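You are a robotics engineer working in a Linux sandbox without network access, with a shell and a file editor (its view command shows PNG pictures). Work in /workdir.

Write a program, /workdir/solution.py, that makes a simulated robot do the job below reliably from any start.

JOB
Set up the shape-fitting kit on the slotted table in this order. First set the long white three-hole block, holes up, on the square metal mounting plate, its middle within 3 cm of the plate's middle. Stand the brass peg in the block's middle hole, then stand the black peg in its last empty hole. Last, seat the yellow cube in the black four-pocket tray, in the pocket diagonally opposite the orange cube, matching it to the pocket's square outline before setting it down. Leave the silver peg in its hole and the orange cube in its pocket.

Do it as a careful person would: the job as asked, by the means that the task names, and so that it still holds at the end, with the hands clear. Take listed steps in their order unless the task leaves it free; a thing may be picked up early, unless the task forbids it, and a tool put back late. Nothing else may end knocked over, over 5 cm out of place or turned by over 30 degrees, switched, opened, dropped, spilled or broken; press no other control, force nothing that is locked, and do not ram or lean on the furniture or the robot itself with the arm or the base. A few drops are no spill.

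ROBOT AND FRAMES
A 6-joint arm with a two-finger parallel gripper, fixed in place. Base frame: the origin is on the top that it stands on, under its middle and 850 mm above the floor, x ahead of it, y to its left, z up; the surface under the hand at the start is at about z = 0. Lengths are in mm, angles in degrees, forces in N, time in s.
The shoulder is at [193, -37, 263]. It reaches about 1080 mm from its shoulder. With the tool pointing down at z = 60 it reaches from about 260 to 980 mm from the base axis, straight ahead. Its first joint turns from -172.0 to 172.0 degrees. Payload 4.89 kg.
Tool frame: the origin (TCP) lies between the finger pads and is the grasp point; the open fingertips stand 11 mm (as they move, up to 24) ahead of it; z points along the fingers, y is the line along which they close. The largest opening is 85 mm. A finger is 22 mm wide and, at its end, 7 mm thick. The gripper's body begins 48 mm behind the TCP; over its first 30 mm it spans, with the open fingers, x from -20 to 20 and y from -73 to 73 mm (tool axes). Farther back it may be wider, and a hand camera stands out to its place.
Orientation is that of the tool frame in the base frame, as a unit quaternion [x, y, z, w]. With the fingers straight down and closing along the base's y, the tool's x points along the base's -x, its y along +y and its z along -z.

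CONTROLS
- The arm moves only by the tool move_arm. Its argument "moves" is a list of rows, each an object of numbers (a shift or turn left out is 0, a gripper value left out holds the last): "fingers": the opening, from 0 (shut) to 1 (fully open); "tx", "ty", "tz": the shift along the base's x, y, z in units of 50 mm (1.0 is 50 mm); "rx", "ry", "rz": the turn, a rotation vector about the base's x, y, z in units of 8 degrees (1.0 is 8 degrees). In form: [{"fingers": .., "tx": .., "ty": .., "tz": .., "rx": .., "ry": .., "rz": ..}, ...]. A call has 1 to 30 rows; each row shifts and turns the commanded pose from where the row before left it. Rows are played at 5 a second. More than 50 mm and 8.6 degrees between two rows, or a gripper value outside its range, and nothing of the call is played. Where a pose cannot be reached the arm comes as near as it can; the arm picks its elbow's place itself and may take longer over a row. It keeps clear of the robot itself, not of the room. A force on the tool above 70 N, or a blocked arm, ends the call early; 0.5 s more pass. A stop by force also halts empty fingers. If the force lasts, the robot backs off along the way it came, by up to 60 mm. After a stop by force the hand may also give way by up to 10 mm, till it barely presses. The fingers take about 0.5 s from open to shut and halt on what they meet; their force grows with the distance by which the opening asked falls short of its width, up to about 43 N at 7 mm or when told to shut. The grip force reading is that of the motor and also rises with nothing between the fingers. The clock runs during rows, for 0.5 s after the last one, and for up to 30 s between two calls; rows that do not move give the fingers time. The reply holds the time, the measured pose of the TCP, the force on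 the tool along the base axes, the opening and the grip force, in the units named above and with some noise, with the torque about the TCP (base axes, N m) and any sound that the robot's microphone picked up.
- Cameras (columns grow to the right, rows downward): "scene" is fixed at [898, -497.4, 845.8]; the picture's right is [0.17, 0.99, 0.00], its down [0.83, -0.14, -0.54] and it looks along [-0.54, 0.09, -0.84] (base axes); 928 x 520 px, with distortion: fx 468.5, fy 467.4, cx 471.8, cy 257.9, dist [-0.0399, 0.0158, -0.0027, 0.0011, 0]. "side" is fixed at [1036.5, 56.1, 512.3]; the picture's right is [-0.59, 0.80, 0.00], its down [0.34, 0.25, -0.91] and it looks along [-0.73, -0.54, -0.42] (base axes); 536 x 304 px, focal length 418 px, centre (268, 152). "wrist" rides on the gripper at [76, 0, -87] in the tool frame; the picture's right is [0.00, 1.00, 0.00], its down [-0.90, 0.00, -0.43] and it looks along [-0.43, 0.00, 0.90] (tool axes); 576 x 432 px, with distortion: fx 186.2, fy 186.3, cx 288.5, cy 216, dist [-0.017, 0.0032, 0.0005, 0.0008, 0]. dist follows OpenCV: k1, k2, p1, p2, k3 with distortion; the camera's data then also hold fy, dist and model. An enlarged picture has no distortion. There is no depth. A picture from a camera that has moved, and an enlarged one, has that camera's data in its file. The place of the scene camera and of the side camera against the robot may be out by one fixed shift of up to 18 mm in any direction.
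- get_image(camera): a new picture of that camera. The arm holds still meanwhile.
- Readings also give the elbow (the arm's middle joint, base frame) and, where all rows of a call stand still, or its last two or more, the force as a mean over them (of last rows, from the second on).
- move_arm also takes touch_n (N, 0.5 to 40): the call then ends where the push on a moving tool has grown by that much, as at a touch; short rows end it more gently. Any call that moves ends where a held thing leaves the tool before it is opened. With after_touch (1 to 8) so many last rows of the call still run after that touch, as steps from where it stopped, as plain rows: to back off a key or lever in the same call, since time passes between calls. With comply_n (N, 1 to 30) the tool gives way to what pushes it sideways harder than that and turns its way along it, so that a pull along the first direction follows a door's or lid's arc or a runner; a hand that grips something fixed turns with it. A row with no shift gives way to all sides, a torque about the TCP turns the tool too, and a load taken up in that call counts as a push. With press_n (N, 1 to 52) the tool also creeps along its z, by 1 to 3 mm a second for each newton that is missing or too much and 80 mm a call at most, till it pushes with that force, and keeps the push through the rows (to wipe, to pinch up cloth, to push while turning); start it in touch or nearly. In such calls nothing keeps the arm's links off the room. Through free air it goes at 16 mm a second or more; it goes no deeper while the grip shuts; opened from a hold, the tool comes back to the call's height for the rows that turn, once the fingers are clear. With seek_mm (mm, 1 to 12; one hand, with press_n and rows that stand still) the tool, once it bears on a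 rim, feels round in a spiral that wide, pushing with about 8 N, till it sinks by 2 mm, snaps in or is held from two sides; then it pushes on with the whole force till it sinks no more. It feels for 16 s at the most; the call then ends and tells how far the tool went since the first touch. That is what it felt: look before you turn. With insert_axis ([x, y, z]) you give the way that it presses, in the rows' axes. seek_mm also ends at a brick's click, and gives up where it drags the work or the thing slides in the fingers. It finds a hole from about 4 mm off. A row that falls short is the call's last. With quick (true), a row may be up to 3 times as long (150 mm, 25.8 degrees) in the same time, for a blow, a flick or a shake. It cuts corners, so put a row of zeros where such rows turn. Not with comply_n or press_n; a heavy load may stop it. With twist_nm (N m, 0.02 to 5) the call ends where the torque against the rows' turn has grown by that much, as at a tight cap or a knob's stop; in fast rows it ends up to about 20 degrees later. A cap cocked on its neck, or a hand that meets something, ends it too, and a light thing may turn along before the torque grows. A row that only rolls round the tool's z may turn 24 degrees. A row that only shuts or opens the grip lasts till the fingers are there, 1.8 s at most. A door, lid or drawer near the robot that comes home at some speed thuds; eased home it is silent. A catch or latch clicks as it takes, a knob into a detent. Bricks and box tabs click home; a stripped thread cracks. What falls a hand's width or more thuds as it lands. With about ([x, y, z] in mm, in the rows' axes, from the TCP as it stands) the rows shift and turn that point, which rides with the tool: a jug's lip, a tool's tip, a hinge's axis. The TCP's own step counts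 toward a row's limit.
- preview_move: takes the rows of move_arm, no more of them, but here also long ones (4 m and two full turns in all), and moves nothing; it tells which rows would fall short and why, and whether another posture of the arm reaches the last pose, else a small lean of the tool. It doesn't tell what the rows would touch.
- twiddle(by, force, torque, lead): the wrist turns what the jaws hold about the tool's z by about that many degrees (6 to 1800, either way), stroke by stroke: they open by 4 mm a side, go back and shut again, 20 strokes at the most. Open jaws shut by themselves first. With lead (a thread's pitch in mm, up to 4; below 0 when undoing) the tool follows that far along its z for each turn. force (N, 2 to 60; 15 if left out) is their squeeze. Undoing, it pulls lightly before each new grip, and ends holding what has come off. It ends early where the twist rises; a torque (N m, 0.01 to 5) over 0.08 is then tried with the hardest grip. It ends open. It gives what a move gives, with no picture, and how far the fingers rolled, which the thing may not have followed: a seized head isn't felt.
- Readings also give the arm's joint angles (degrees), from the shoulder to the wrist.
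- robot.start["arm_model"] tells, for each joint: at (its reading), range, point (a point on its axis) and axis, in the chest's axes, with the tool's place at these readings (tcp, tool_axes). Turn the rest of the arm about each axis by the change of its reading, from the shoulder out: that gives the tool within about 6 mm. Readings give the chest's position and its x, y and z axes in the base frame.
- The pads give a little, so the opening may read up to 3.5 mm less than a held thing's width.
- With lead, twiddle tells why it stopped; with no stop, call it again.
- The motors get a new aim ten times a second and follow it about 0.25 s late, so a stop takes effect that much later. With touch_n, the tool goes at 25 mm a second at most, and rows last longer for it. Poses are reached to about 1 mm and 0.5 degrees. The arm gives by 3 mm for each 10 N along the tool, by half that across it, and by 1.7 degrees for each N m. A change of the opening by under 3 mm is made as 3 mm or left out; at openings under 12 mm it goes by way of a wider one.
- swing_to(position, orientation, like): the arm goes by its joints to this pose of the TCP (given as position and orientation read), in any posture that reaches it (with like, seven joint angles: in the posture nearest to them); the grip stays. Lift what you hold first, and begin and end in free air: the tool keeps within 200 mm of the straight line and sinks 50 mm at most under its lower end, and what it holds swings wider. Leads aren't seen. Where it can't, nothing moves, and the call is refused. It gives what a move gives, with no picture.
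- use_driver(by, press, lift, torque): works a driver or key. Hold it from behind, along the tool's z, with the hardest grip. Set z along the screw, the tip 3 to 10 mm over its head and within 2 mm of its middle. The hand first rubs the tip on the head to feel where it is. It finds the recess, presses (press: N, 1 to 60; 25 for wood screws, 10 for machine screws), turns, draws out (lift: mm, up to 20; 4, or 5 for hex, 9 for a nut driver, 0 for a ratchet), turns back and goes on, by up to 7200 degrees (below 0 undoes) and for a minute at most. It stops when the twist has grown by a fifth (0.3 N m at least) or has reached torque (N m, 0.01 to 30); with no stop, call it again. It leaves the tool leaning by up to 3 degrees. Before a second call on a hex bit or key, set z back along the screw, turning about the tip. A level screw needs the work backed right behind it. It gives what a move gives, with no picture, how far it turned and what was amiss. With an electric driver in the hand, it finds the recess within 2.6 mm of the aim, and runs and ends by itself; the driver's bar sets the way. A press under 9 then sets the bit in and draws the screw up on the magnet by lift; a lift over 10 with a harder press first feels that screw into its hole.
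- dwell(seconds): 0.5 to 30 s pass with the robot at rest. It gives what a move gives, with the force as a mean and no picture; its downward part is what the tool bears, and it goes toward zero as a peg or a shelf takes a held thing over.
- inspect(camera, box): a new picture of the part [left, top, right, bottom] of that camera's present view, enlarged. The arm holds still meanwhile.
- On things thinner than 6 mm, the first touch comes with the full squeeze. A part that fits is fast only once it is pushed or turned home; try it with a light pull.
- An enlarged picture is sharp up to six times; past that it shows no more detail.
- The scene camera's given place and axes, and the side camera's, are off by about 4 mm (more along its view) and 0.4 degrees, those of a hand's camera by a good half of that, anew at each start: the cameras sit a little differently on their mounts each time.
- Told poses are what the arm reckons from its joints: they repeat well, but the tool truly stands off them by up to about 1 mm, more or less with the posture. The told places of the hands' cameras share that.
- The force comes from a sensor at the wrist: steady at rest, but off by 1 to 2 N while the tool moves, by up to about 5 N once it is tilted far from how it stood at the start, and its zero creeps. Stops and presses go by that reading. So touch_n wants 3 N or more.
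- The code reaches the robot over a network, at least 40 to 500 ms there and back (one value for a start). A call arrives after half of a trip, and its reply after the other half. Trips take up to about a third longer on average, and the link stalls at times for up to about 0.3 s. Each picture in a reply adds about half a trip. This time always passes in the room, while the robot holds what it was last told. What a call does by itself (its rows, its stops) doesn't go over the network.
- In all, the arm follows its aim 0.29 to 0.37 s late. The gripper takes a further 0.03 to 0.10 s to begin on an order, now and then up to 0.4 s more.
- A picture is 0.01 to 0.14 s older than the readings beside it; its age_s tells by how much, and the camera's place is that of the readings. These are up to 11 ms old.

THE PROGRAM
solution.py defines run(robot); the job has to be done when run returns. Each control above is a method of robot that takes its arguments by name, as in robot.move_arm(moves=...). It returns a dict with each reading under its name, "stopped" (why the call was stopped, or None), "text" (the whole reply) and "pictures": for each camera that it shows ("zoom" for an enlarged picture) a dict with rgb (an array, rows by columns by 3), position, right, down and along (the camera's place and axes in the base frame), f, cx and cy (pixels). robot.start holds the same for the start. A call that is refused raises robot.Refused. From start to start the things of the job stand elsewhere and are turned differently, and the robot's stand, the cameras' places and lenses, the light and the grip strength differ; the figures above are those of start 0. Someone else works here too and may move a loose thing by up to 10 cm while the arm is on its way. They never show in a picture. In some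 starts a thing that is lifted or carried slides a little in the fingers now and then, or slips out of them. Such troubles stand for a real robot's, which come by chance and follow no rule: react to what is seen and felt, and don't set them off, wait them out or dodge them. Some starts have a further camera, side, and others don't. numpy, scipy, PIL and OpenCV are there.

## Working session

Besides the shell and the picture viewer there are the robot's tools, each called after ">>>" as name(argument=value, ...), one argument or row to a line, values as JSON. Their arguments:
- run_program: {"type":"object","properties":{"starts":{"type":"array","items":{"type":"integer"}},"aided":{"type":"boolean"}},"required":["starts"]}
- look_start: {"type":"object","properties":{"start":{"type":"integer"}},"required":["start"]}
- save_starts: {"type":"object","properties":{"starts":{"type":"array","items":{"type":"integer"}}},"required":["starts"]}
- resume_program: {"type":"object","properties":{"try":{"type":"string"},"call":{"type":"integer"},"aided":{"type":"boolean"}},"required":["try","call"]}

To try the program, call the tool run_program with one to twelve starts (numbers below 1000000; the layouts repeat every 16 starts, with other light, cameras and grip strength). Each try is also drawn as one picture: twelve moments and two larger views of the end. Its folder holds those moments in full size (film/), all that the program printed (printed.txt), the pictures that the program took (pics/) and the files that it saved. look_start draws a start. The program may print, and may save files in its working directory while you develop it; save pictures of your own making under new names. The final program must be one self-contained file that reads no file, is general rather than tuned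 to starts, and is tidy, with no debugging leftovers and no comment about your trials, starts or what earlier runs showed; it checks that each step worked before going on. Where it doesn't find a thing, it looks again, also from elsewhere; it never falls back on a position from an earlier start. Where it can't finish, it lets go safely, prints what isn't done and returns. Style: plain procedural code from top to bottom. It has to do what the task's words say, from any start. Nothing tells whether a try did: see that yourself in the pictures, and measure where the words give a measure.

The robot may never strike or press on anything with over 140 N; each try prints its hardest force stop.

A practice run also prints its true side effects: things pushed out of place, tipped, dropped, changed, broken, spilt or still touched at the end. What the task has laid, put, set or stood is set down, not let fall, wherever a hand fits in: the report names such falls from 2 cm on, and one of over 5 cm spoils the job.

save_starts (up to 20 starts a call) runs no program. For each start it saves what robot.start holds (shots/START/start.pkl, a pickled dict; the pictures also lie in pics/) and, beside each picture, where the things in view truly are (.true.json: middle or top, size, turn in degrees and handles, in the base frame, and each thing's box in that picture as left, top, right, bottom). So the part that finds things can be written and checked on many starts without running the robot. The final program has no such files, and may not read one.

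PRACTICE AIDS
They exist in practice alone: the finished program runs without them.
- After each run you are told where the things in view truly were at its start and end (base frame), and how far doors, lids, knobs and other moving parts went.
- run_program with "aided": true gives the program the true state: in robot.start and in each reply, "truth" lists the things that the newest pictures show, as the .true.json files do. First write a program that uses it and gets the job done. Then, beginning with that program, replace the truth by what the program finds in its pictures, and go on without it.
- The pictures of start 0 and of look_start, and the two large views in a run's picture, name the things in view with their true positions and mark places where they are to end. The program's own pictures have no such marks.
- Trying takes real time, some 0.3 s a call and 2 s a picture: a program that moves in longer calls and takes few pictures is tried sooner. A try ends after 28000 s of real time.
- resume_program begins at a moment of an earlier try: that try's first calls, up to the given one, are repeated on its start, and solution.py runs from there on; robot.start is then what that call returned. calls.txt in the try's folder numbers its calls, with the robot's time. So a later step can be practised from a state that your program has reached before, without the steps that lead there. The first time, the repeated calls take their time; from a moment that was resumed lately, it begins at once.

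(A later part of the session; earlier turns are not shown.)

>>> run_program(
  starts=[116,4006,5000,5001,5002,5003],
  aided=true,
)

```text
start 116: the program ran to its end; ended at 626 s after 275 calls; force stops 0; side effects: none; picture: runs/016_start116/film.png
truly, at the start (base frame, mm): peg block middle [541.0, -150.0, 15.0], turned 0.0 degrees; mounting plate top [348.0, -215.0, 15.0], turned 0.0 degrees; brass peg middle [700.0, -325.0, 30.0], turned 0.0 degrees; peg block's middle hole top [541.0, -150.0, 5.0], turned 0.0 degrees; plastic peg middle [758.0, -439.0, 30.0], turned -18.0 degrees; peg block's right hole top [586.0, -150.0, 5.0], turned 0.0 degrees; yellow cube middle [77.0, -714.0, 25.0], turned 23.0 degrees; pallet's back right pocket top [379.0, -516.0, 4.0], turned 0.0 degrees; aluminium peg middle [496.0, -150.0, 35.0], turned 0.0 degrees; red cube middle [76.0, -202.0, 25.0], turned -22.0 degrees; cube pallet middle [350.0, -545.0, 9.0], turned 0.0 degrees; orange cube middle [320.0, -575.0, 29.0], turned 0.0 degrees; blue cube middle [-24.0, -196.0, 25.0], turned 12.0 degrees
truly, at the end (base frame, mm): peg block middle [348.0, -215.0, 30.0], turned 0.0 degrees; mounting plate top [348.0, -215.0, 15.0], turned 0.0 degrees; brass peg middle [349.0, -215.0, 50.0], turned -135.0 degrees; peg block's middle hole top [348.0, -215.0, 20.0], turned 0.0 degrees; plastic peg middle [393.0, -216.0, 50.0], turned 89.0 degrees; peg block's right hole top [393.0, -215.0, 20.0], turned 0.0 degrees; yellow cube middle [380.0, -516.0, 29.0], turned 0.0 degrees; pallet's back right pocket top [380.0, -516.0, 4.0], turned 0.0 degrees; aluminium peg middle [303.0, -214.0, 50.0], turned 0.0 degrees; red cube middle [76.0, -202.0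, 25.0], turned -22.0 degrees
truly, parts that move: feeder power switch turns from -12 (shut) to 12 (open) degrees: -12 at the start, -12 to -12 on the way, -12 at the end; hopper lid turns from 0 (shut) to 110 (open) degrees: -0 at the start, -0 to -0 on the way, -0 at the end; emergency stop button slides from 0 (shut) to 5 (open) mm: 0 at the start, 0 to 0 on the way, 0 at the end; pendant power button slides from 0 (shut) to 2 (open) mm: -0 at the start, -0 to -0 on the way, -0 at the end
The block is in place.
The brass peg is in place.
Trouble: the black peg slipped out of the fingers.
Trouble: the black peg slipped out of the fingers.
Trouble: the black peg slipped out of the fingers.
The black peg is in place.
The yellow cube is in place.
The kit is set up.

start 4006: the program ran to its end; ended at 738 s after 358 calls; force stops 0; side effects: peg block tipped; aluminium peg tipped; aluminium peg was pushed out of place; peg block was dropped, not set down; picture: runs/016_start4006/film.png
truly, at the start (base frame, mm): peg block middle [552.0, -229.0, 15.0], turned 0.0 degrees; mounting plate top [248.0, -215.0, 15.0], turned 0.0 degrees; brass peg middle [600.0, -325.0, 30.0], turned 0.0 degrees; peg block's middle hole top [552.0, -229.0, 5.0], turned 0.0 degrees; plastic peg middle [399.0, -454.0, 30.0], turned 62.0 degrees; peg block's right hole top [597.0, -229.0, 5.0], turned 0.0 degrees; yellow cube middle [199.0, -684.0, 25.0], turned -101.0 degrees; pallet's back right pocket top [279.0, -516.0, 4.0], turned 0.0 degrees; aluminium peg middle [507.0, -229.0, 35.0], turned 0.0 degrees
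truly, at the end (base frame, mm): peg block middle [65.0, -335.0, 15.0], turned -19.0 degrees; mounting plate top [248.0, -215.0, 15.0], turned 0.0 degrees; brass peg middle [600.0, -325.0, 30.0], turned 0.0 degrees; peg block's middle hole top [65.0, -335.0, 25.0], turned -19.0 degrees; plastic peg middle [399.0, -454.0, 30.0], turned 62.0 degrees; peg block's right hole top [107.0, -350.0, 25.0], turned -19.0 degrees; yellow cube middle [199.0, -684.0, 25.0], turned -101.0 degrees; pallet's back right pocket top [279.0, -516.0, 4.0], turned 0.0 degrees
truly, parts that move: feeder power switch turns from -12 (shut) to 12 (open) degrees: -12 at the start, -12 to -12 on the way, -12 at the end; hopper lid turns from 0 (shut) to 110 (open) degrees: -0 at the start, -0 to -0 on the way, -0 at the end; pendant power button slides from 0 (shut) to 2 (open) mm: -0 at the start, -0 to -0 on the way, -0 at the end; emergency stop button slides from 0 (shut) to 5 (open) mm: 0 at the start, 0 to 0 on the way, 0 at the end
Trouble: the block slipped out of the fingers.
Trouble: the block was not found.
Trouble: the block was not found.
Trouble: the block was not found.
Not done: block, brass peg, black peg, yellow cube.

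start 5000: the program ran to its end; ended at 606 s after 337 calls; force stops 0; side effects: aluminium peg was pushed out of place; picture: runs/016_start5000/film.png
truly, at the start (base frame, mm): peg block middle [337.0, -231.0, 15.0], turned 90.0 degrees; mounting plate top [165.0, -551.0, 15.0], turned 90.0 degrees; brass peg middle [275.0, -200.0, 30.0], turned 90.0 degrees; peg block's middle hole top [337.0, -231.0, 5.0], turned 90.0 degrees; plastic peg middle [597.0, -476.0, 30.0], turned 131.0 degrees; peg block's right hole top [337.0, -186.0, 5.0], turned 90.0 degrees; yellow cube middle [625.0, -584.0, 25.0], turned 102.0 degrees; pallet's back right pocket top [466.0, -520.0, 4.0], turned 90.0 degrees; aluminium peg middle [337.0, -276.0, 35.0], turned 90.0 degrees; feeder power switch middle [521.0, -191.0, 115.0], turned to -12.0 degrees (shut -12.0, open 12.0); socket screw middle [560.0, -176.0, 104.0], turned 173.0 degrees; hopper lid middle [603.0, -171.0, 148.0], turned to -0.0 degrees (shut 0.0, open 110.0); socket screw middle [604.0, -201.0, 104.0], turned 95.0 degrees; socket screw middle [595.0, -147.0, 104.0], turned 125.0 degrees; cube pallet middle [495.0, -550.0, 9.0], turned 90.0 degrees; orange cube middle [525.0, -579.0, 29.0], turned 90.0 degrees
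truly, at the end (base frame, mm): peg block middle [165.0, -551.0, 30.0], turned 90.0 degrees; mounting plate top [165.0, -551.0, 15.0], turned 90.0 degrees; brass peg middle [164.0, -551.0, 50.0], turned 75.0 degrees; peg block's middle hole top [165.0, -551.0, 20.0], turned 90.0 degrees; plastic peg middle [165.0, -596.0, 50.0], turned 86.0 degrees; peg block's right hole top [164.0, -506.0, 20.0], turned 90.0 degrees; yellow cube middle [466.0, -521.0, 29.0], turned 90.0 degrees; pallet's back right pocket top [466.0, -520.0, 4.0], turned 90.0 degrees; aluminium peg middle [165.0, -507.0, 50.0], turned -38.0 degrees; red cube middle [152.0, -824.0, 25.0], turned 68.0 degrees; cube pallet middle [495.0, -550.0, 9.0], turned 90.0 degrees; orange cube middle [525.0, -579.0, 29.0], turned 90.0 degrees
truly, parts that move: feeder power switch turns from -12 (shut) to 12 (open) degrees: -12 at the start, -12 to -12 on the way, -12 at the end; hopper lid turns from 0 (shut) to 110 (open) degrees: -0 at the start, -0 to -0 on the way, -0 at the end; emergency stop button slides from 0 (shut) to 5 (open) mm: 0 at the start, 0 to 0 on the way, 0 at the end; pendant power button slides from 0 (shut) to 2 (open) mm: -0 at the start, -0 to -0 on the way, -0 at the end
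The block is in place.
The silver peg was put down, to be taken afresh.
The silver peg is in place.
The brass peg is in place.
The black peg is in place.
The yellow cube is in place.
The kit is set up.

start 5001: the program ran to its end; ended at 2908 s after 2354 calls; force stops 0; side effects: aluminium peg was pushed out of place; picture: runs/016_start5001/film.png
truly, at the start (base frame, mm): peg block middle [463.0, -171.0, 15.0], turned 0.0 degrees; mounting plate top [248.0, -215.0, 15.0], turned 0.0 degrees; brass peg middle [600.0, -325.0, 30.0], turned 0.0 degrees; peg block's middle hole top [463.0, -171.0, 5.0], turned 0.0 degrees; plastic peg middle [653.0, -459.0, 30.0], turned 74.0 degrees; peg block's right hole top [508.0, -171.0, 5.0], turned 0.0 degrees; yellow cube middle [68.0, -861.0, 25.0], turned -138.0 degrees; pallet's back right pocket top [279.0, -516.0, 4.0], turned 0.0 degrees; aluminium peg middle [418.0, -171.0, 35.0], turned 0.0 degrees
truly, at the end (base frame, mm): peg block middle [250.0, -215.0, 30.0], turned 1.0 degrees; mounting plate top [248.0, -215.0, 15.0], turned 0.0 degrees; brass peg middle [600.0, -325.0, 30.0], turned 0.0 degrees; peg block's middle hole top [250.0, -215.0, 20.0], turned 1.0 degrees; plastic peg middle [653.0, -459.0, 30.0], turned 74.0 degrees; peg block's right hole top [295.0, -214.0, 20.0], turned 1.0 degrees; yellow cube middle [68.0, -861.0, 25.0], turned -138.0 degrees; pallet's back right pocket top [279.0, -516.0, 4.0], turned 0.0 degrees; aluminium peg middle [244.0, -398.0, 30.0], turned -29.0 degrees; orange cube middle [220.0, -575.0, 29.0], turned 0.0 degrees; cube pallet middle [250.0, -545.0, 9.0], turned 0.0 degrees; red cube middle [-24.0, -202.0, 25.0], turned -22.0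 degrees; blue cube middle [-49.0, -575.0, 25.0], turned 3.0 degrees; feeder power switch middle [608.0, -571.0, 115.0], turned to -12.0 degrees (shut -12.0, open 12.0)
truly, parts that move: feeder power switch turns from -12 (shut) to 12 (open) degrees: -12 at the start, -12 to -12 on the way, -12 at the end; hopper lid turns from 0 (shut) to 110 (open) degrees: -0 at the start, -0 to -0 on the way, -0 at the end; pendant power button slides from 0 (shut) to 2 (open) mm: -0 at the start, -0 to -0 on the way, -0 at the end; emergency stop button slides from 0 (shut) to 5 (open) mm: 0 at the start, 0 to 0 on the way, 0 at the end
ver peg was put down, to be taken afresh.
The silver peg was put down, to be taken afresh.
The silver peg was put down, to be taken afresh.
The silver peg was put down, to be taken afresh.
The silver peg was put down, to be taken afresh.
The silver peg was put down, to be taken afresh.
The silver peg was put down, to be taken afresh.
The silver peg was put down, to be taken afresh.
The silver peg was put down, to be taken afresh.
The silver peg was put down, to be taken afresh.
The silver peg was put down, to be taken afresh.
The silver peg was put down, to be taken afresh.
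The silver peg was put down, to be taken afresh.
The silver peg was put down, to be taken afresh.
The silver peg was put down, to be taken afresh.
The silver peg was put down, to be taken afresh.
The silver peg was put down, to be taken afresh.
The silver peg was put down, to be taken afresh.
The silver peg was put down, to be taken afresh.
The silver peg was put down, to be taken afresh.
The silver peg was put down, to be taken afresh.
The silver peg was put down, to be taken afresh.
The silver peg was put down, to be taken afresh.
The silver peg was put down, to be taken afresh.
The silver peg was put down, to be taken afresh.
The silver peg was put down, to be taken afresh.
The silver peg was put down, to be taken afresh.
The silver peg was put down, to be taken afresh.
The silver peg was put down, to be taken afresh.
The silver peg was put down, to be taken afresh.
The silver peg was put down, to be taken afresh.
The silver peg was put down, to be taken afresh.
The silver peg was put down, to be taken afresh.
The silver peg was put down, to be taken afresh.
The silver peg was put down, to be taken afresh.
The silver peg was put down, to be taken afresh.
The silver peg was put down, to be taken afresh.
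The silver peg was put down, to be taken afresh.
The silver peg was put down, to be taken afresh.
The silver peg was put down, to be taken afresh.
The silver peg was put down, to be taken afresh.
The silver peg was put down, to be taken afresh.
The silver peg was put down, to be taken afresh.
The silver peg was put down, to be taken afresh.
The silver peg was put down, to be taken afresh.
The silver peg was put down, to be taken afresh.
The silver peg was put down, to be taken afresh.
The silver peg was put down, to be taken afresh.
The silver peg was put down, to be taken afresh.
The silver peg was put down, to be taken afresh.
Not done: silver peg, brass peg, black peg, yellow cube.

start 5002: the program ran to its end; ended at 628 s after 326 calls; force stops 0; side effects: none; picture: runs/016_start5002/film.png
truly, at the start (base frame, mm): peg block middle [804.0, 170.0, 15.0], turned 45.0 degrees; mounting plate top [398.0, 94.0, 15.0], turned 45.0 degrees; brass peg middle [725.0, 265.0, 30.0], turned 45.0 degrees; peg block's middle hole top [804.0, 170.0, 5.0], turned 45.0 degrees; plastic peg middle [958.0, -107.0, 30.0], turned -1.0 degrees; peg block's right hole top [836.0, 202.0, 5.0], turned 45.0 degrees; yellow cube middle [518.0, -562.0, 25.0], turned 6.0 degrees; pallet's back right pocket top [633.0, -96.0, 4.0], turned 45.0 degrees
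truly, at the end (base frame, mm): peg block middle [398.0, 95.0, 30.0], turned 45.0 degrees; mounting plate top [398.0, 94.0, 15.0], turned 45.0 degrees; brass peg middle [398.0, 95.0, 50.0], turned -106.0 degrees; peg block's middle hole top [398.0, 95.0, 20.0], turned 45.0 degrees; plastic peg middle [431.0, 126.0, 50.0], turned -75.0 degrees; peg block's right hole top [430.0, 126.0, 20.0], turned 45.0 degrees; yellow cube middle [634.0, -96.0, 29.0], turned 45.0 degrees; pallet's back right pocket top [633.0, -96.0, 4.0], turned 45.0 degrees; aluminium peg middle [367.0, 63.0, 50.0], turned -39.0 degrees; red cube middle [196.0, -89.0, 25.0], turned 23.0 degrees
truly, parts that move: feeder power switch turns from -12 (shut) to 12 (open) degrees: -12 at the start, -12 to -12 on the way, -12 at the end; hopper lid turns from 0 (shut) to 110 (open) degrees: -0 at the start, -0 to -0 on the way, -0 at the end; pendant power button slides from 0 (shut) to 2 (open) mm: -0 at the start, -0 to -0 on the way, -0 at the end; emergency stop button slides from 0 (shut) to 5 (open) mm: 0 at the start, 0 to 0 on the way, 0 at the end; upper table drawer slides from 0 (shut) to 360 (open) mm: 0 at the start, 0 to 0 on the way, 0 at the end
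The block is in place.
The silver peg was put down, to be taken afresh.
The silver peg is in place.
The brass peg is in place.
The black peg is in place.
The yellow cube is in place.
The kit is set up.

start 5003: the program ran to its end; ended at 621 s after 316 calls; force stops 0; side effects: none; picture: runs/016_start5003/film.png
truly, at the start (base frame, mm): peg block middle [229.0, -272.0, 15.0], turned 90.0 degrees; mounting plate top [215.0, -551.0, 15.0], turned 90.0 degrees; brass peg middle [325.0, -200.0, 30.0], turned 90.0 degrees; peg block's middle hole top [229.0, -272.0, 5.0], turned 90.0 degrees; plastic peg middle [308.0, -326.0, 30.0], turned 179.0 degrees; peg block's right hole top [229.0, -227.0, 5.0], turned 90.0 degrees; yellow cube middle [604.0, -753.0, 25.0], turned 93.0 degrees; pallet's back right pocket top [516.0, -520.0, 4.0], turned 90.0 degrees; aluminium peg middle [229.0, -317.0, 35.0], turned 90.0 degrees; feeder power switch middle [571.0, -191.0, 115.0], turned to -12.0 degrees (shut -12.0, open 12.0); hopper lid middle [653.0, -171.0, 148.0], turned to -0.0 degrees (shut 0.0, open 110.0); socket screw middle [654.0, -201.0, 104.0], turned 95.0 degrees; cube pallet middle [545.0, -550.0, 9.0], turned 90.0 degrees
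truly, at the end (base frame, mm): peg block middle [214.0, -552.0, 30.0], turned 90.0 degrees; mounting plate top [215.0, -551.0, 15.0], turned 90.0 degrees; brass peg middle [214.0, -552.0, 50.0], turned 60.0 degrees; peg block's middle hole top [214.0, -552.0, 20.0], turned 90.0 degrees; plastic peg middle [213.0, -507.0, 50.0], turned 164.0 degrees; peg block's right hole top [214.0, -507.0, 20.0], turned 90.0 degrees; yellow cube middle [516.0, -521.0, 29.0], turned 90.0 degrees; pallet's back right pocket top [516.0, -520.0, 4.0], turned 90.0 degrees; aluminium peg middle [214.0, -597.0, 50.0], turned 138.0 degrees; red cube middle [202.0, -824.0, 25.0], turned 68.0 degrees; cube pallet middle [545.0, -550.0, 9.0], turned 90.0 degrees; orange cube middle [575.0, -579.0, 29.0], turned 90.0 degrees
truly, parts that move: feeder power switch turns from -12 (shut) to 12 (open) degrees: -12 at the start, -12 to -12 on the way, -12 at the end; hopper lid turns from 0 (shut) to 110 (open) degrees: -0 at the start, -0 to -0 on the way, -0 at the end; emergency stop button slides from 0 (shut) to 5 (open) mm: 0 at the start, 0 to 0 on the way, 0 at the end; upper table drawer slides from 0 (shut) to 360 (open) mm: 0 at the start, 0 to 0 on the way, 0 at the end
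The block is in place.
The silver peg was put down, to be taken afresh.
The silver peg is in place.
The brass peg is in place.
The black peg is in place.
The yellow cube is in place.
The kit is set up.
```

```bash
cd /workdir && ls && wc -l src/*.py && cat build.sh
```

```text
aided1.py
build.sh
close.pkl
dev.py
devhook.py
good_v1.py
mont.py
o0.txt
o1.txt
o2.txt
pics
runs
shots
show.sh
solution.py
src
src_v1
start0
t1.py
t10.py
t11.py
t2.py
t20.py
t21.py
t22.py
t23.py
t24.py
t25.py
t26.py
t27.py
t28.py
t3.py
t4.py
t5.py
t6.py
t7.py
t8.py
t9.py
util.py
v1_dev.py
v2_dev.py
v3_looking.py
  230 src/a_model.py
  223 src/b_vision.py
  206 src/c_motion.py
  209 src/d_looking.py
  303 src/e_job.py
 1171 total
#!/bin/bash
cd /workdir; cat src/*.py > solution.py; [ "$1" = final ] || cat devhook.py >> solution.py; python -m pyflakes solution.py 2>/dev/null; python -c "import ast;ast.parse(open('solution.py').read())"; wc -l solution.py
```

```bash
cd /workdir && cat src/e_job.py
```

```text
# ---------------------------------------------------------------- picking up

def grasp_pose(point, yaw, tilt, width):
    """The hand pose with the pads over the point and the fingers' lowest corner at its height."""
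    sine, cosine = np.sin(np.radians(tilt)), np.cos(np.radians(tilt))
    return np.r_[point - 11 * sine * heading(yaw) + (finger_tip(width) * cosine + 11 * abs(sine)) * Z, yaw, tilt]


def grasps(thing):
    """Ways to take the part, each with its cost."""
    centre, axes, half = box_of(thing)
    shape, foot, yaw = PARTS[thing["name"]]["shape"], centre - half[2] * Z, angle_of(axes[:, 0])
    if shape == "block":
        ways = [(foot + along * axes[:, 0] + low * Z, yaw + flip, tilt, abs(along + 6) / 5 + low / 3)
                for along in range(-18, 54, 6) for low in (5, 11, 18) for flip in (0, 180) for tilt in (0, -15, 15)]
    elif shape == "cube":
        ways = [(foot + 21 * Z, yaw + flip, tilt, 60 * abs(heading(yaw + flip + 90) @ axes[:, 2]))
                for flip in range(0, 360, 90) for tilt in range(-45, 46, 5)]
    elif abs(axes[2, 2]) > 0.95:
        ways = [(foot + 30 * Z, yaw, tilt, 0) for yaw in range(0, 360, 15) for tilt in (0, -10, 10, -20, 20, -35, 35)]
    else:
        # A lying peg is taken slantwise by one end, so that a turn of the hand stands it up.
        # Where there is no room for that, it is taken by its middle, to be laid down elsewhere.
        ways = []
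        for end in (axes[:, 2], -axes[:, 2]):
            ways.append((centre + 12 * end - 7.5 * Z, angle_of(end), -np.degrees(np.arccos(end[2])) / 2, 0))
            ways += [(centre + along * end - 7.5 * Z, angle_of(end), tilt, 30 + abs(along) / 5)
                     for along in (0, -15, 15) for tilt in (0, -20, 20)]
    return [(grasp_pose(point, yaw, tilt, 2 * half[1]), cost + abs(tilt) / 5 + max(tilt, 0) / 10)
            for point, yaw, tilt, cost in ways]


def look_again(state, name):
    """Fit the part in one more picture, and give how far it is from where it was thought to be."""
    before = state["things"][name]
    thing = fit(before, [take_view(state, [before])], (5, 5, 0, 0, 0, 5), covers=obstacles(state, name))
    if thing["score"] < 0.45:
        raise RuntimeError(f"the {name} is not where it was")
    remember(state, thing)
    return thing["centre"] - before["centre"], Rotation.from_matrix(thing["axes"] @ before["axes"].T).as_rotvec()[2]


def take_hold(state, name, options, width):
    """Come down on the part in the best of these ways, and shut the fingers on it. Tell whether there was room."""
    for opening in (min(width + 25, 76), width + 12):
        grasp = best_pose(state, options, (opening, width), name)
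        if grasp is not None:
            break
    else:
        return False
    travel(state, raised(grasp, HOVER))
    set_gap(state, opening)
    follow(state, [raised(grasp, HOVER)])
    shift, spin = look_again(state, name)
    grasp = grasp + np.r_[shift, np.degrees(spin), 0]
    follow(state, [raised(grasp, HOVER)])
    lower(state, pose_of(state)[2] - grasp[2], 5)
    if np.linalg.norm(pose_of(state)[:3] - grasp[:3]) > 4:
        state["doubtful"] += gripper_boxes(grasp[:3], tool_axes(grasp), opening)[:2]
        raise RuntimeError(f"the hand did not get down to the {name}")
    if np.linalg.norm(look_again(state, name)[0]) > 4:
        raise RuntimeError(f"the {name} has moved")
    try:
        set_gap(state, 0)
        if not -4.5 < state["reading"]["finger_gap"] - width < 10:
            raise RuntimeError(f"the fingers did not close on the {name}")
    except RuntimeError:
        set_gap(state, opening)
        raise
    return True


def draw_clear(state, name):
    """Take a peg that lies along something by its two ends, and slide it out into the open."""
    peg, boxes = state["things"][name], obstacles(state, name)
    across = unit(np.cross(peg["axes"][:, 2], Z))
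    out = max((across, -across), key=lambda way: sum(min(box_distance(peg["centre"] + 25 * way, box), 40)
                                                     for box in boxes))
    options = [(grasp_pose(peg["centre"] + 5 * out - 7 * Z, angle_of(out) + flip, tilt, 60), abs(tilt) / 5)
               for flip in (0, 180) for tilt in (0, -20, 20, -35, 35)]
    if abs(peg["axes"][2, 2]) > 0.3 or not take_hold(state, name, options, 60):
        return False
    play(state, rows_along(state, [pose_of(state) + np.r_[25 * out + Z, 0, 0]], 3) + [STILL], touch_n=6)
    set_gap(state, 76)
    lift(state, HOVER)
    remember(state, dict(peg, centre=peg["centre"] + 25 * out))
    return True


def squared(held):
    """The part as the closed pads leave it: midway between them and flat on them, a peg's top toward the hand."""
    axes = held["axes"]
    up = unit(axes[:, 2] * (1, 0, 1)) * (1 if axes[2, 2] < 0 else -1)
    across = Y * (-1 if axes[1, 1] < 0 else 1)
    return thing_at(held["name"], held["centre"] * (1, 0, 1), np.array([np.cross(across, up), across, up]).T)


def pick(state, name):
    """Lift the part and see how it sits in the fingers; where they have no room, make some instead."""
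    state["done"].discard(name)
    if take_hold(state, name, grasps(state["things"][name]), PARTS[name]["size"][1]):
        state["held"] = squared(in_tool_frame(state, state["things"][name]))
        lift(state, 40)
        measure_grip(state, take_view(state, [held_thing(state)]))
    elif PARTS[name]["shape"] != "peg" or not draw_clear(state, name):
        raise LookupError(f"no way was found to take hold of the {name}")


# ---------------------------------------------------------------- setting down

def upright_tilt(held):
    """The hand's tilt at which the held part is upright."""
    return np.degrees(np.arctan2(-held["axes"][0, 2], -held["axes"][2, 2]))


def skew(state):
    """By how much the fingers stand wider than the held part, as they do when they have it by its edges."""
    return max(state["reading"]["finger_gap"] - PARTS[state["held"]["name"]]["size"][1], 0)


def placing_pose(held, centre, yaw, tilt):
    return np.r_[centre - tool_axes([0, 0, 0, yaw, tilt]) @ held["centre"], yaw, tilt]


def seating_pose(state, held, yaw):
    """The hand pose near that yaw that has the held part in its seat; a cube is squared to its pocket."""
    seat, tilt = seated(held["name"], state["things"][SEATS[held["name"]][0]]), upright_tilt(held)
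    if PARTS[held["name"]]["shape"] == "cube":
        yaw += wrap(angle_of(seat["axes"][:, 0]) - angle_of(tool_axes([0, 0, 0, yaw, tilt]) @ held["axes"][:, 0]), 90)
    return placing_pose(held, seat["centre"], yaw, tilt)


def seatings(state):
    """Ways to set the held part in its seat: the block turned as it was, the others seen from the open side."""
    held = state["held"]
    holder = state["things"][SEATS[held["name"]][0]]
    if held["name"] == "block":
        wanted = angle_of(state["things"]["block"]["axes"][:, 1] * held["axes"][1, 1]) - 90
        return [(seating_pose(state, held, wanted + off), abs(off) / 5) for off in range(-180, 180, 12)]
    wanted = angle_of(holder["axes"][:, 0]) + 180
    costs = {off: abs(wrap(off, 180)) / 10 + abs(off) / 90 for off in range(-180, 180, 15)}
    if holder["name"] == "tray":
        costs = {0: 0, 90: 0, 180: 5, 270: 5}
    return [(seating_pose(state, held, wanted + off), cost) for off, cost in costs.items()]


def release(state):
    """Open the fingers a little, note where the part was left, and lift the hand off it."""
    thing = held_thing(state)
    state["held"] = None
    remember(state, thing)
    set_gap(state, 2 * box_of(thing)[2][1] + 14)
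    lift(state, HOVER)


def set_aside(state):
    """Put the held part on bare table near where it was taken from: upright if the hand can tilt so far."""
    held, spots, here = state["held"], state["spots"], pose_of(state)
    half, tilt = box_of(held)[2], upright_tilt(held)
    height, tilt = (half[2], tilt) if abs(tilt) < 56 else (half[0], tilt - 90 * np.sign(tilt))
    free = np.min([box_distance(spots, box) for box in obstacles(state) + state["doubtful"]], axis=0) - half[0]
    awkward = np.maximum(abs(np.hypot(*(spots - SHOULDER)[:, :2].T) - 600) - 200, 0)
    away = np.hypot(*(spots - state["things"][held["name"]]["centre"])[:, :2].T)
    costs = np.maximum(80 - free, 0) / 3 + awkward / 5 + away / 10
    options = [(placing_pose(held, spots[k] + height * Z, yaw, tilt), costs[k] + abs(wrap(yaw - here[3])) / 30)
               for k in np.argsort(costs)[:150:10] if free[k] > 15 for yaw in range(0, 360, 20)]
    goal = best_pose(state, options, (2 * half[1] + 14,))
    if goal is None:
        raise LookupError(f"no place was found to put the {held['name']} down")
    spot = goal[:3] + tool_axes(goal) @ held["centre"]
    travel(state, goal)
    held = measure_grip(state, take_view(state, [held_thing(state)]))
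    goal = placing_pose(held, spot, goal[3], upright_tilt(held) if height == half[2] else goal[4])
    follow(state, [np.r_[goal[:2], pose_of(state)[2], goal[3:]]])
    if not lower(state, pose_of(state)[2] - goal[2] + 8) or pose_of(state)[2] > goal[2] + 8 + 1.5 * skew(state):
        state["doubtful"].append((spot * (1, 1, 0), np.eye(3), half))
        lift(state, 30)
        raise RuntimeError(f"the {held['name']} did not come to rest on the table")
    release(state)
    state["things"][held["name"]]["centre"][2] = height


def line_up(state, goal, least):
    """Fit the held part and its holder in one picture, and give the seating pose that they call for."""
    name = state["held"]["name"]
    holder = state["things"][SEATS[name][0]]
    view = take_view(state, [held_thing(state), seated(name, holder) if name == "block" else holder])
    held = measure_grip(state, view)
    if holder["name"] in FITTED:
        view["covers"][-1] = box_of(held_thing(state))
        holder = fit(holder, [view], (4, 4, 0, 0, 0, 3), covers=obstacles(state, holder["name"]), reach=4)
        if holder["score"] < least:
            return None
        remember(state, holder)
    return seating_pose(state, held, goal[3])


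def come_over_seat(state):
    """Carry the part to above its seat. Gives the seating pose, or None if the grip or the holder do not allow it."""
    width = PARTS[state["held"]["name"]]["size"][1]
    if abs(upright_tilt(state["held"])) > 28 or skew(state) > 1.2:
        return None
    goal = best_pose(state, seatings(state), (width, width + 14))
    if goal is None:
        return None
    travel(state, goal)
    return line_up(state, goal, 0.6)


def insert(state, goal):
    """Line the part up just over its seat and lower it, feeling for the way in if it catches. Tell if it went in."""
    name = state["held"]["name"]
    depth = PARTS[SEATS[name][0]]["depth"]
    for attempt in range(3):
        follow(state, [np.r_[goal[:2], max(pose_of(state)[2], goal[2] + depth + 14), goal[3:]]])
        for gap in (14, 10, 7, 5):
            follow(state, [raised(goal, depth + gap)])
            goal = line_up(state, goal, 0.3)
            if goal is None:
                return False
            off = goal - pose_of(state)
            if not depth or (np.hypot(*off[:2]) < 0.55 and abs(off[3:]).max() < 0.9):
                break
        touched = lower(state, pose_of(state)[2] - goal[2] + 8)
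        short = pose_of(state)[2] - goal[2]
        if touched and depth and short > 3 and (attempt or short < depth - 5):
            play(state, [STILL] * 5, press_n=8, seek_mm=4, insert_axis=[0, 0, -1])
            short = pose_of(state)[2] - goal[2]
        if touched and short < max(depth - 6, 10 * (not depth)):
            release(state)
            thing, seat = state["things"][name], seated(name, state["things"][SEATS[name][0]])
            remember(state, seat if depth else dict(seat, axes=turn(angle_of(thing["axes"][:, 0]))))
            return True
        lift(state, max(depth + 14 - short, 5))
    return False


# ---------------------------------------------------------------- the job

def undone(state):
    """The steps to do: a part counts once the hand has set it down and it has been seen in its seat."""
    return [name for name in STEPS if name not in state["done"] or not in_seat(state, name)]


def carry_out(state, name):
    """One go at a step: find the part and its holder, take the part, seat it, and look at the result."""
    holder = SEATS[name][0]
    if not state["held"]:
        if holder in FITTED and state["latest"] != holder:
            locate(state, holder)
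        locate(state, name)
        if undone(state)[0] == name:
            pick(state, name)
    if not state["held"]:
        return
    goal = come_over_seat(state)
    if goal is None or not insert(state, goal):
        set_aside(state)
        print(f"The {name} was put down, to be taken afresh.")
        return
    locate(state, holder if holder in FITTED else name)
    state["done"].add(name)
    print(f"The {name} is {'in place' if in_seat(state, name) else 'not in place yet'}.")


def clear_away(state):
    """Put down whatever is still held, and take the hand up and away from the things."""
    try:
        if state["held"]:
            set_aside(state)
    except (RuntimeError, LookupError, state["robot"].Refused):
        if state["held"] and lower(state, pose_of(state)[2]):
            release(state)
    follow(state, [within_reach(np.r_[pose_of(state)[:2], 300, pose_of(state)[3:]])])


def run(robot):
    state = dict(robot=robot, reading=robot.start, correction=np.zeros(6), things={}, clutter=[SLAB], doubtful=[],
                 tallest=150.0, spots=None, first_views=[], held=None, latest=None, done={"silver peg"}, surveys=0)
    position, axes = hand_of(state)
    lens = make_view(robot.start["pictures"]["wrist"], np.zeros(6), [])
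    state["lens"] = dict(lens, eye=(lens["eye"] - position) @ axes, axes=lens["axes"] @ axes)
    misses, checked = 0, False
    for _ in range(60):
        try:
            if not state["things"]:
                take_stock(state)
            if undone(state):
                carry_out(state, state["held"]["name"] if state["held"] else undone(state)[0])
            if not undone(state):
                locate(state, "block")
                checked = not undone(state)
            misses = 0
        except (RuntimeError, LookupError, robot.Refused) as trouble:
            print(f"Trouble: {trouble}.")
            misses += isinstance(trouble, LookupError)
        if checked or misses == 3:
            break
    try:
        clear_away(state)
    except (RuntimeError, robot.Refused) as trouble:
        print(f"Trouble: {trouble}.")
    print("The kit is set up." if checked else f"Not done: {', '.join(undone(state)) or 'the last check'}.")
```

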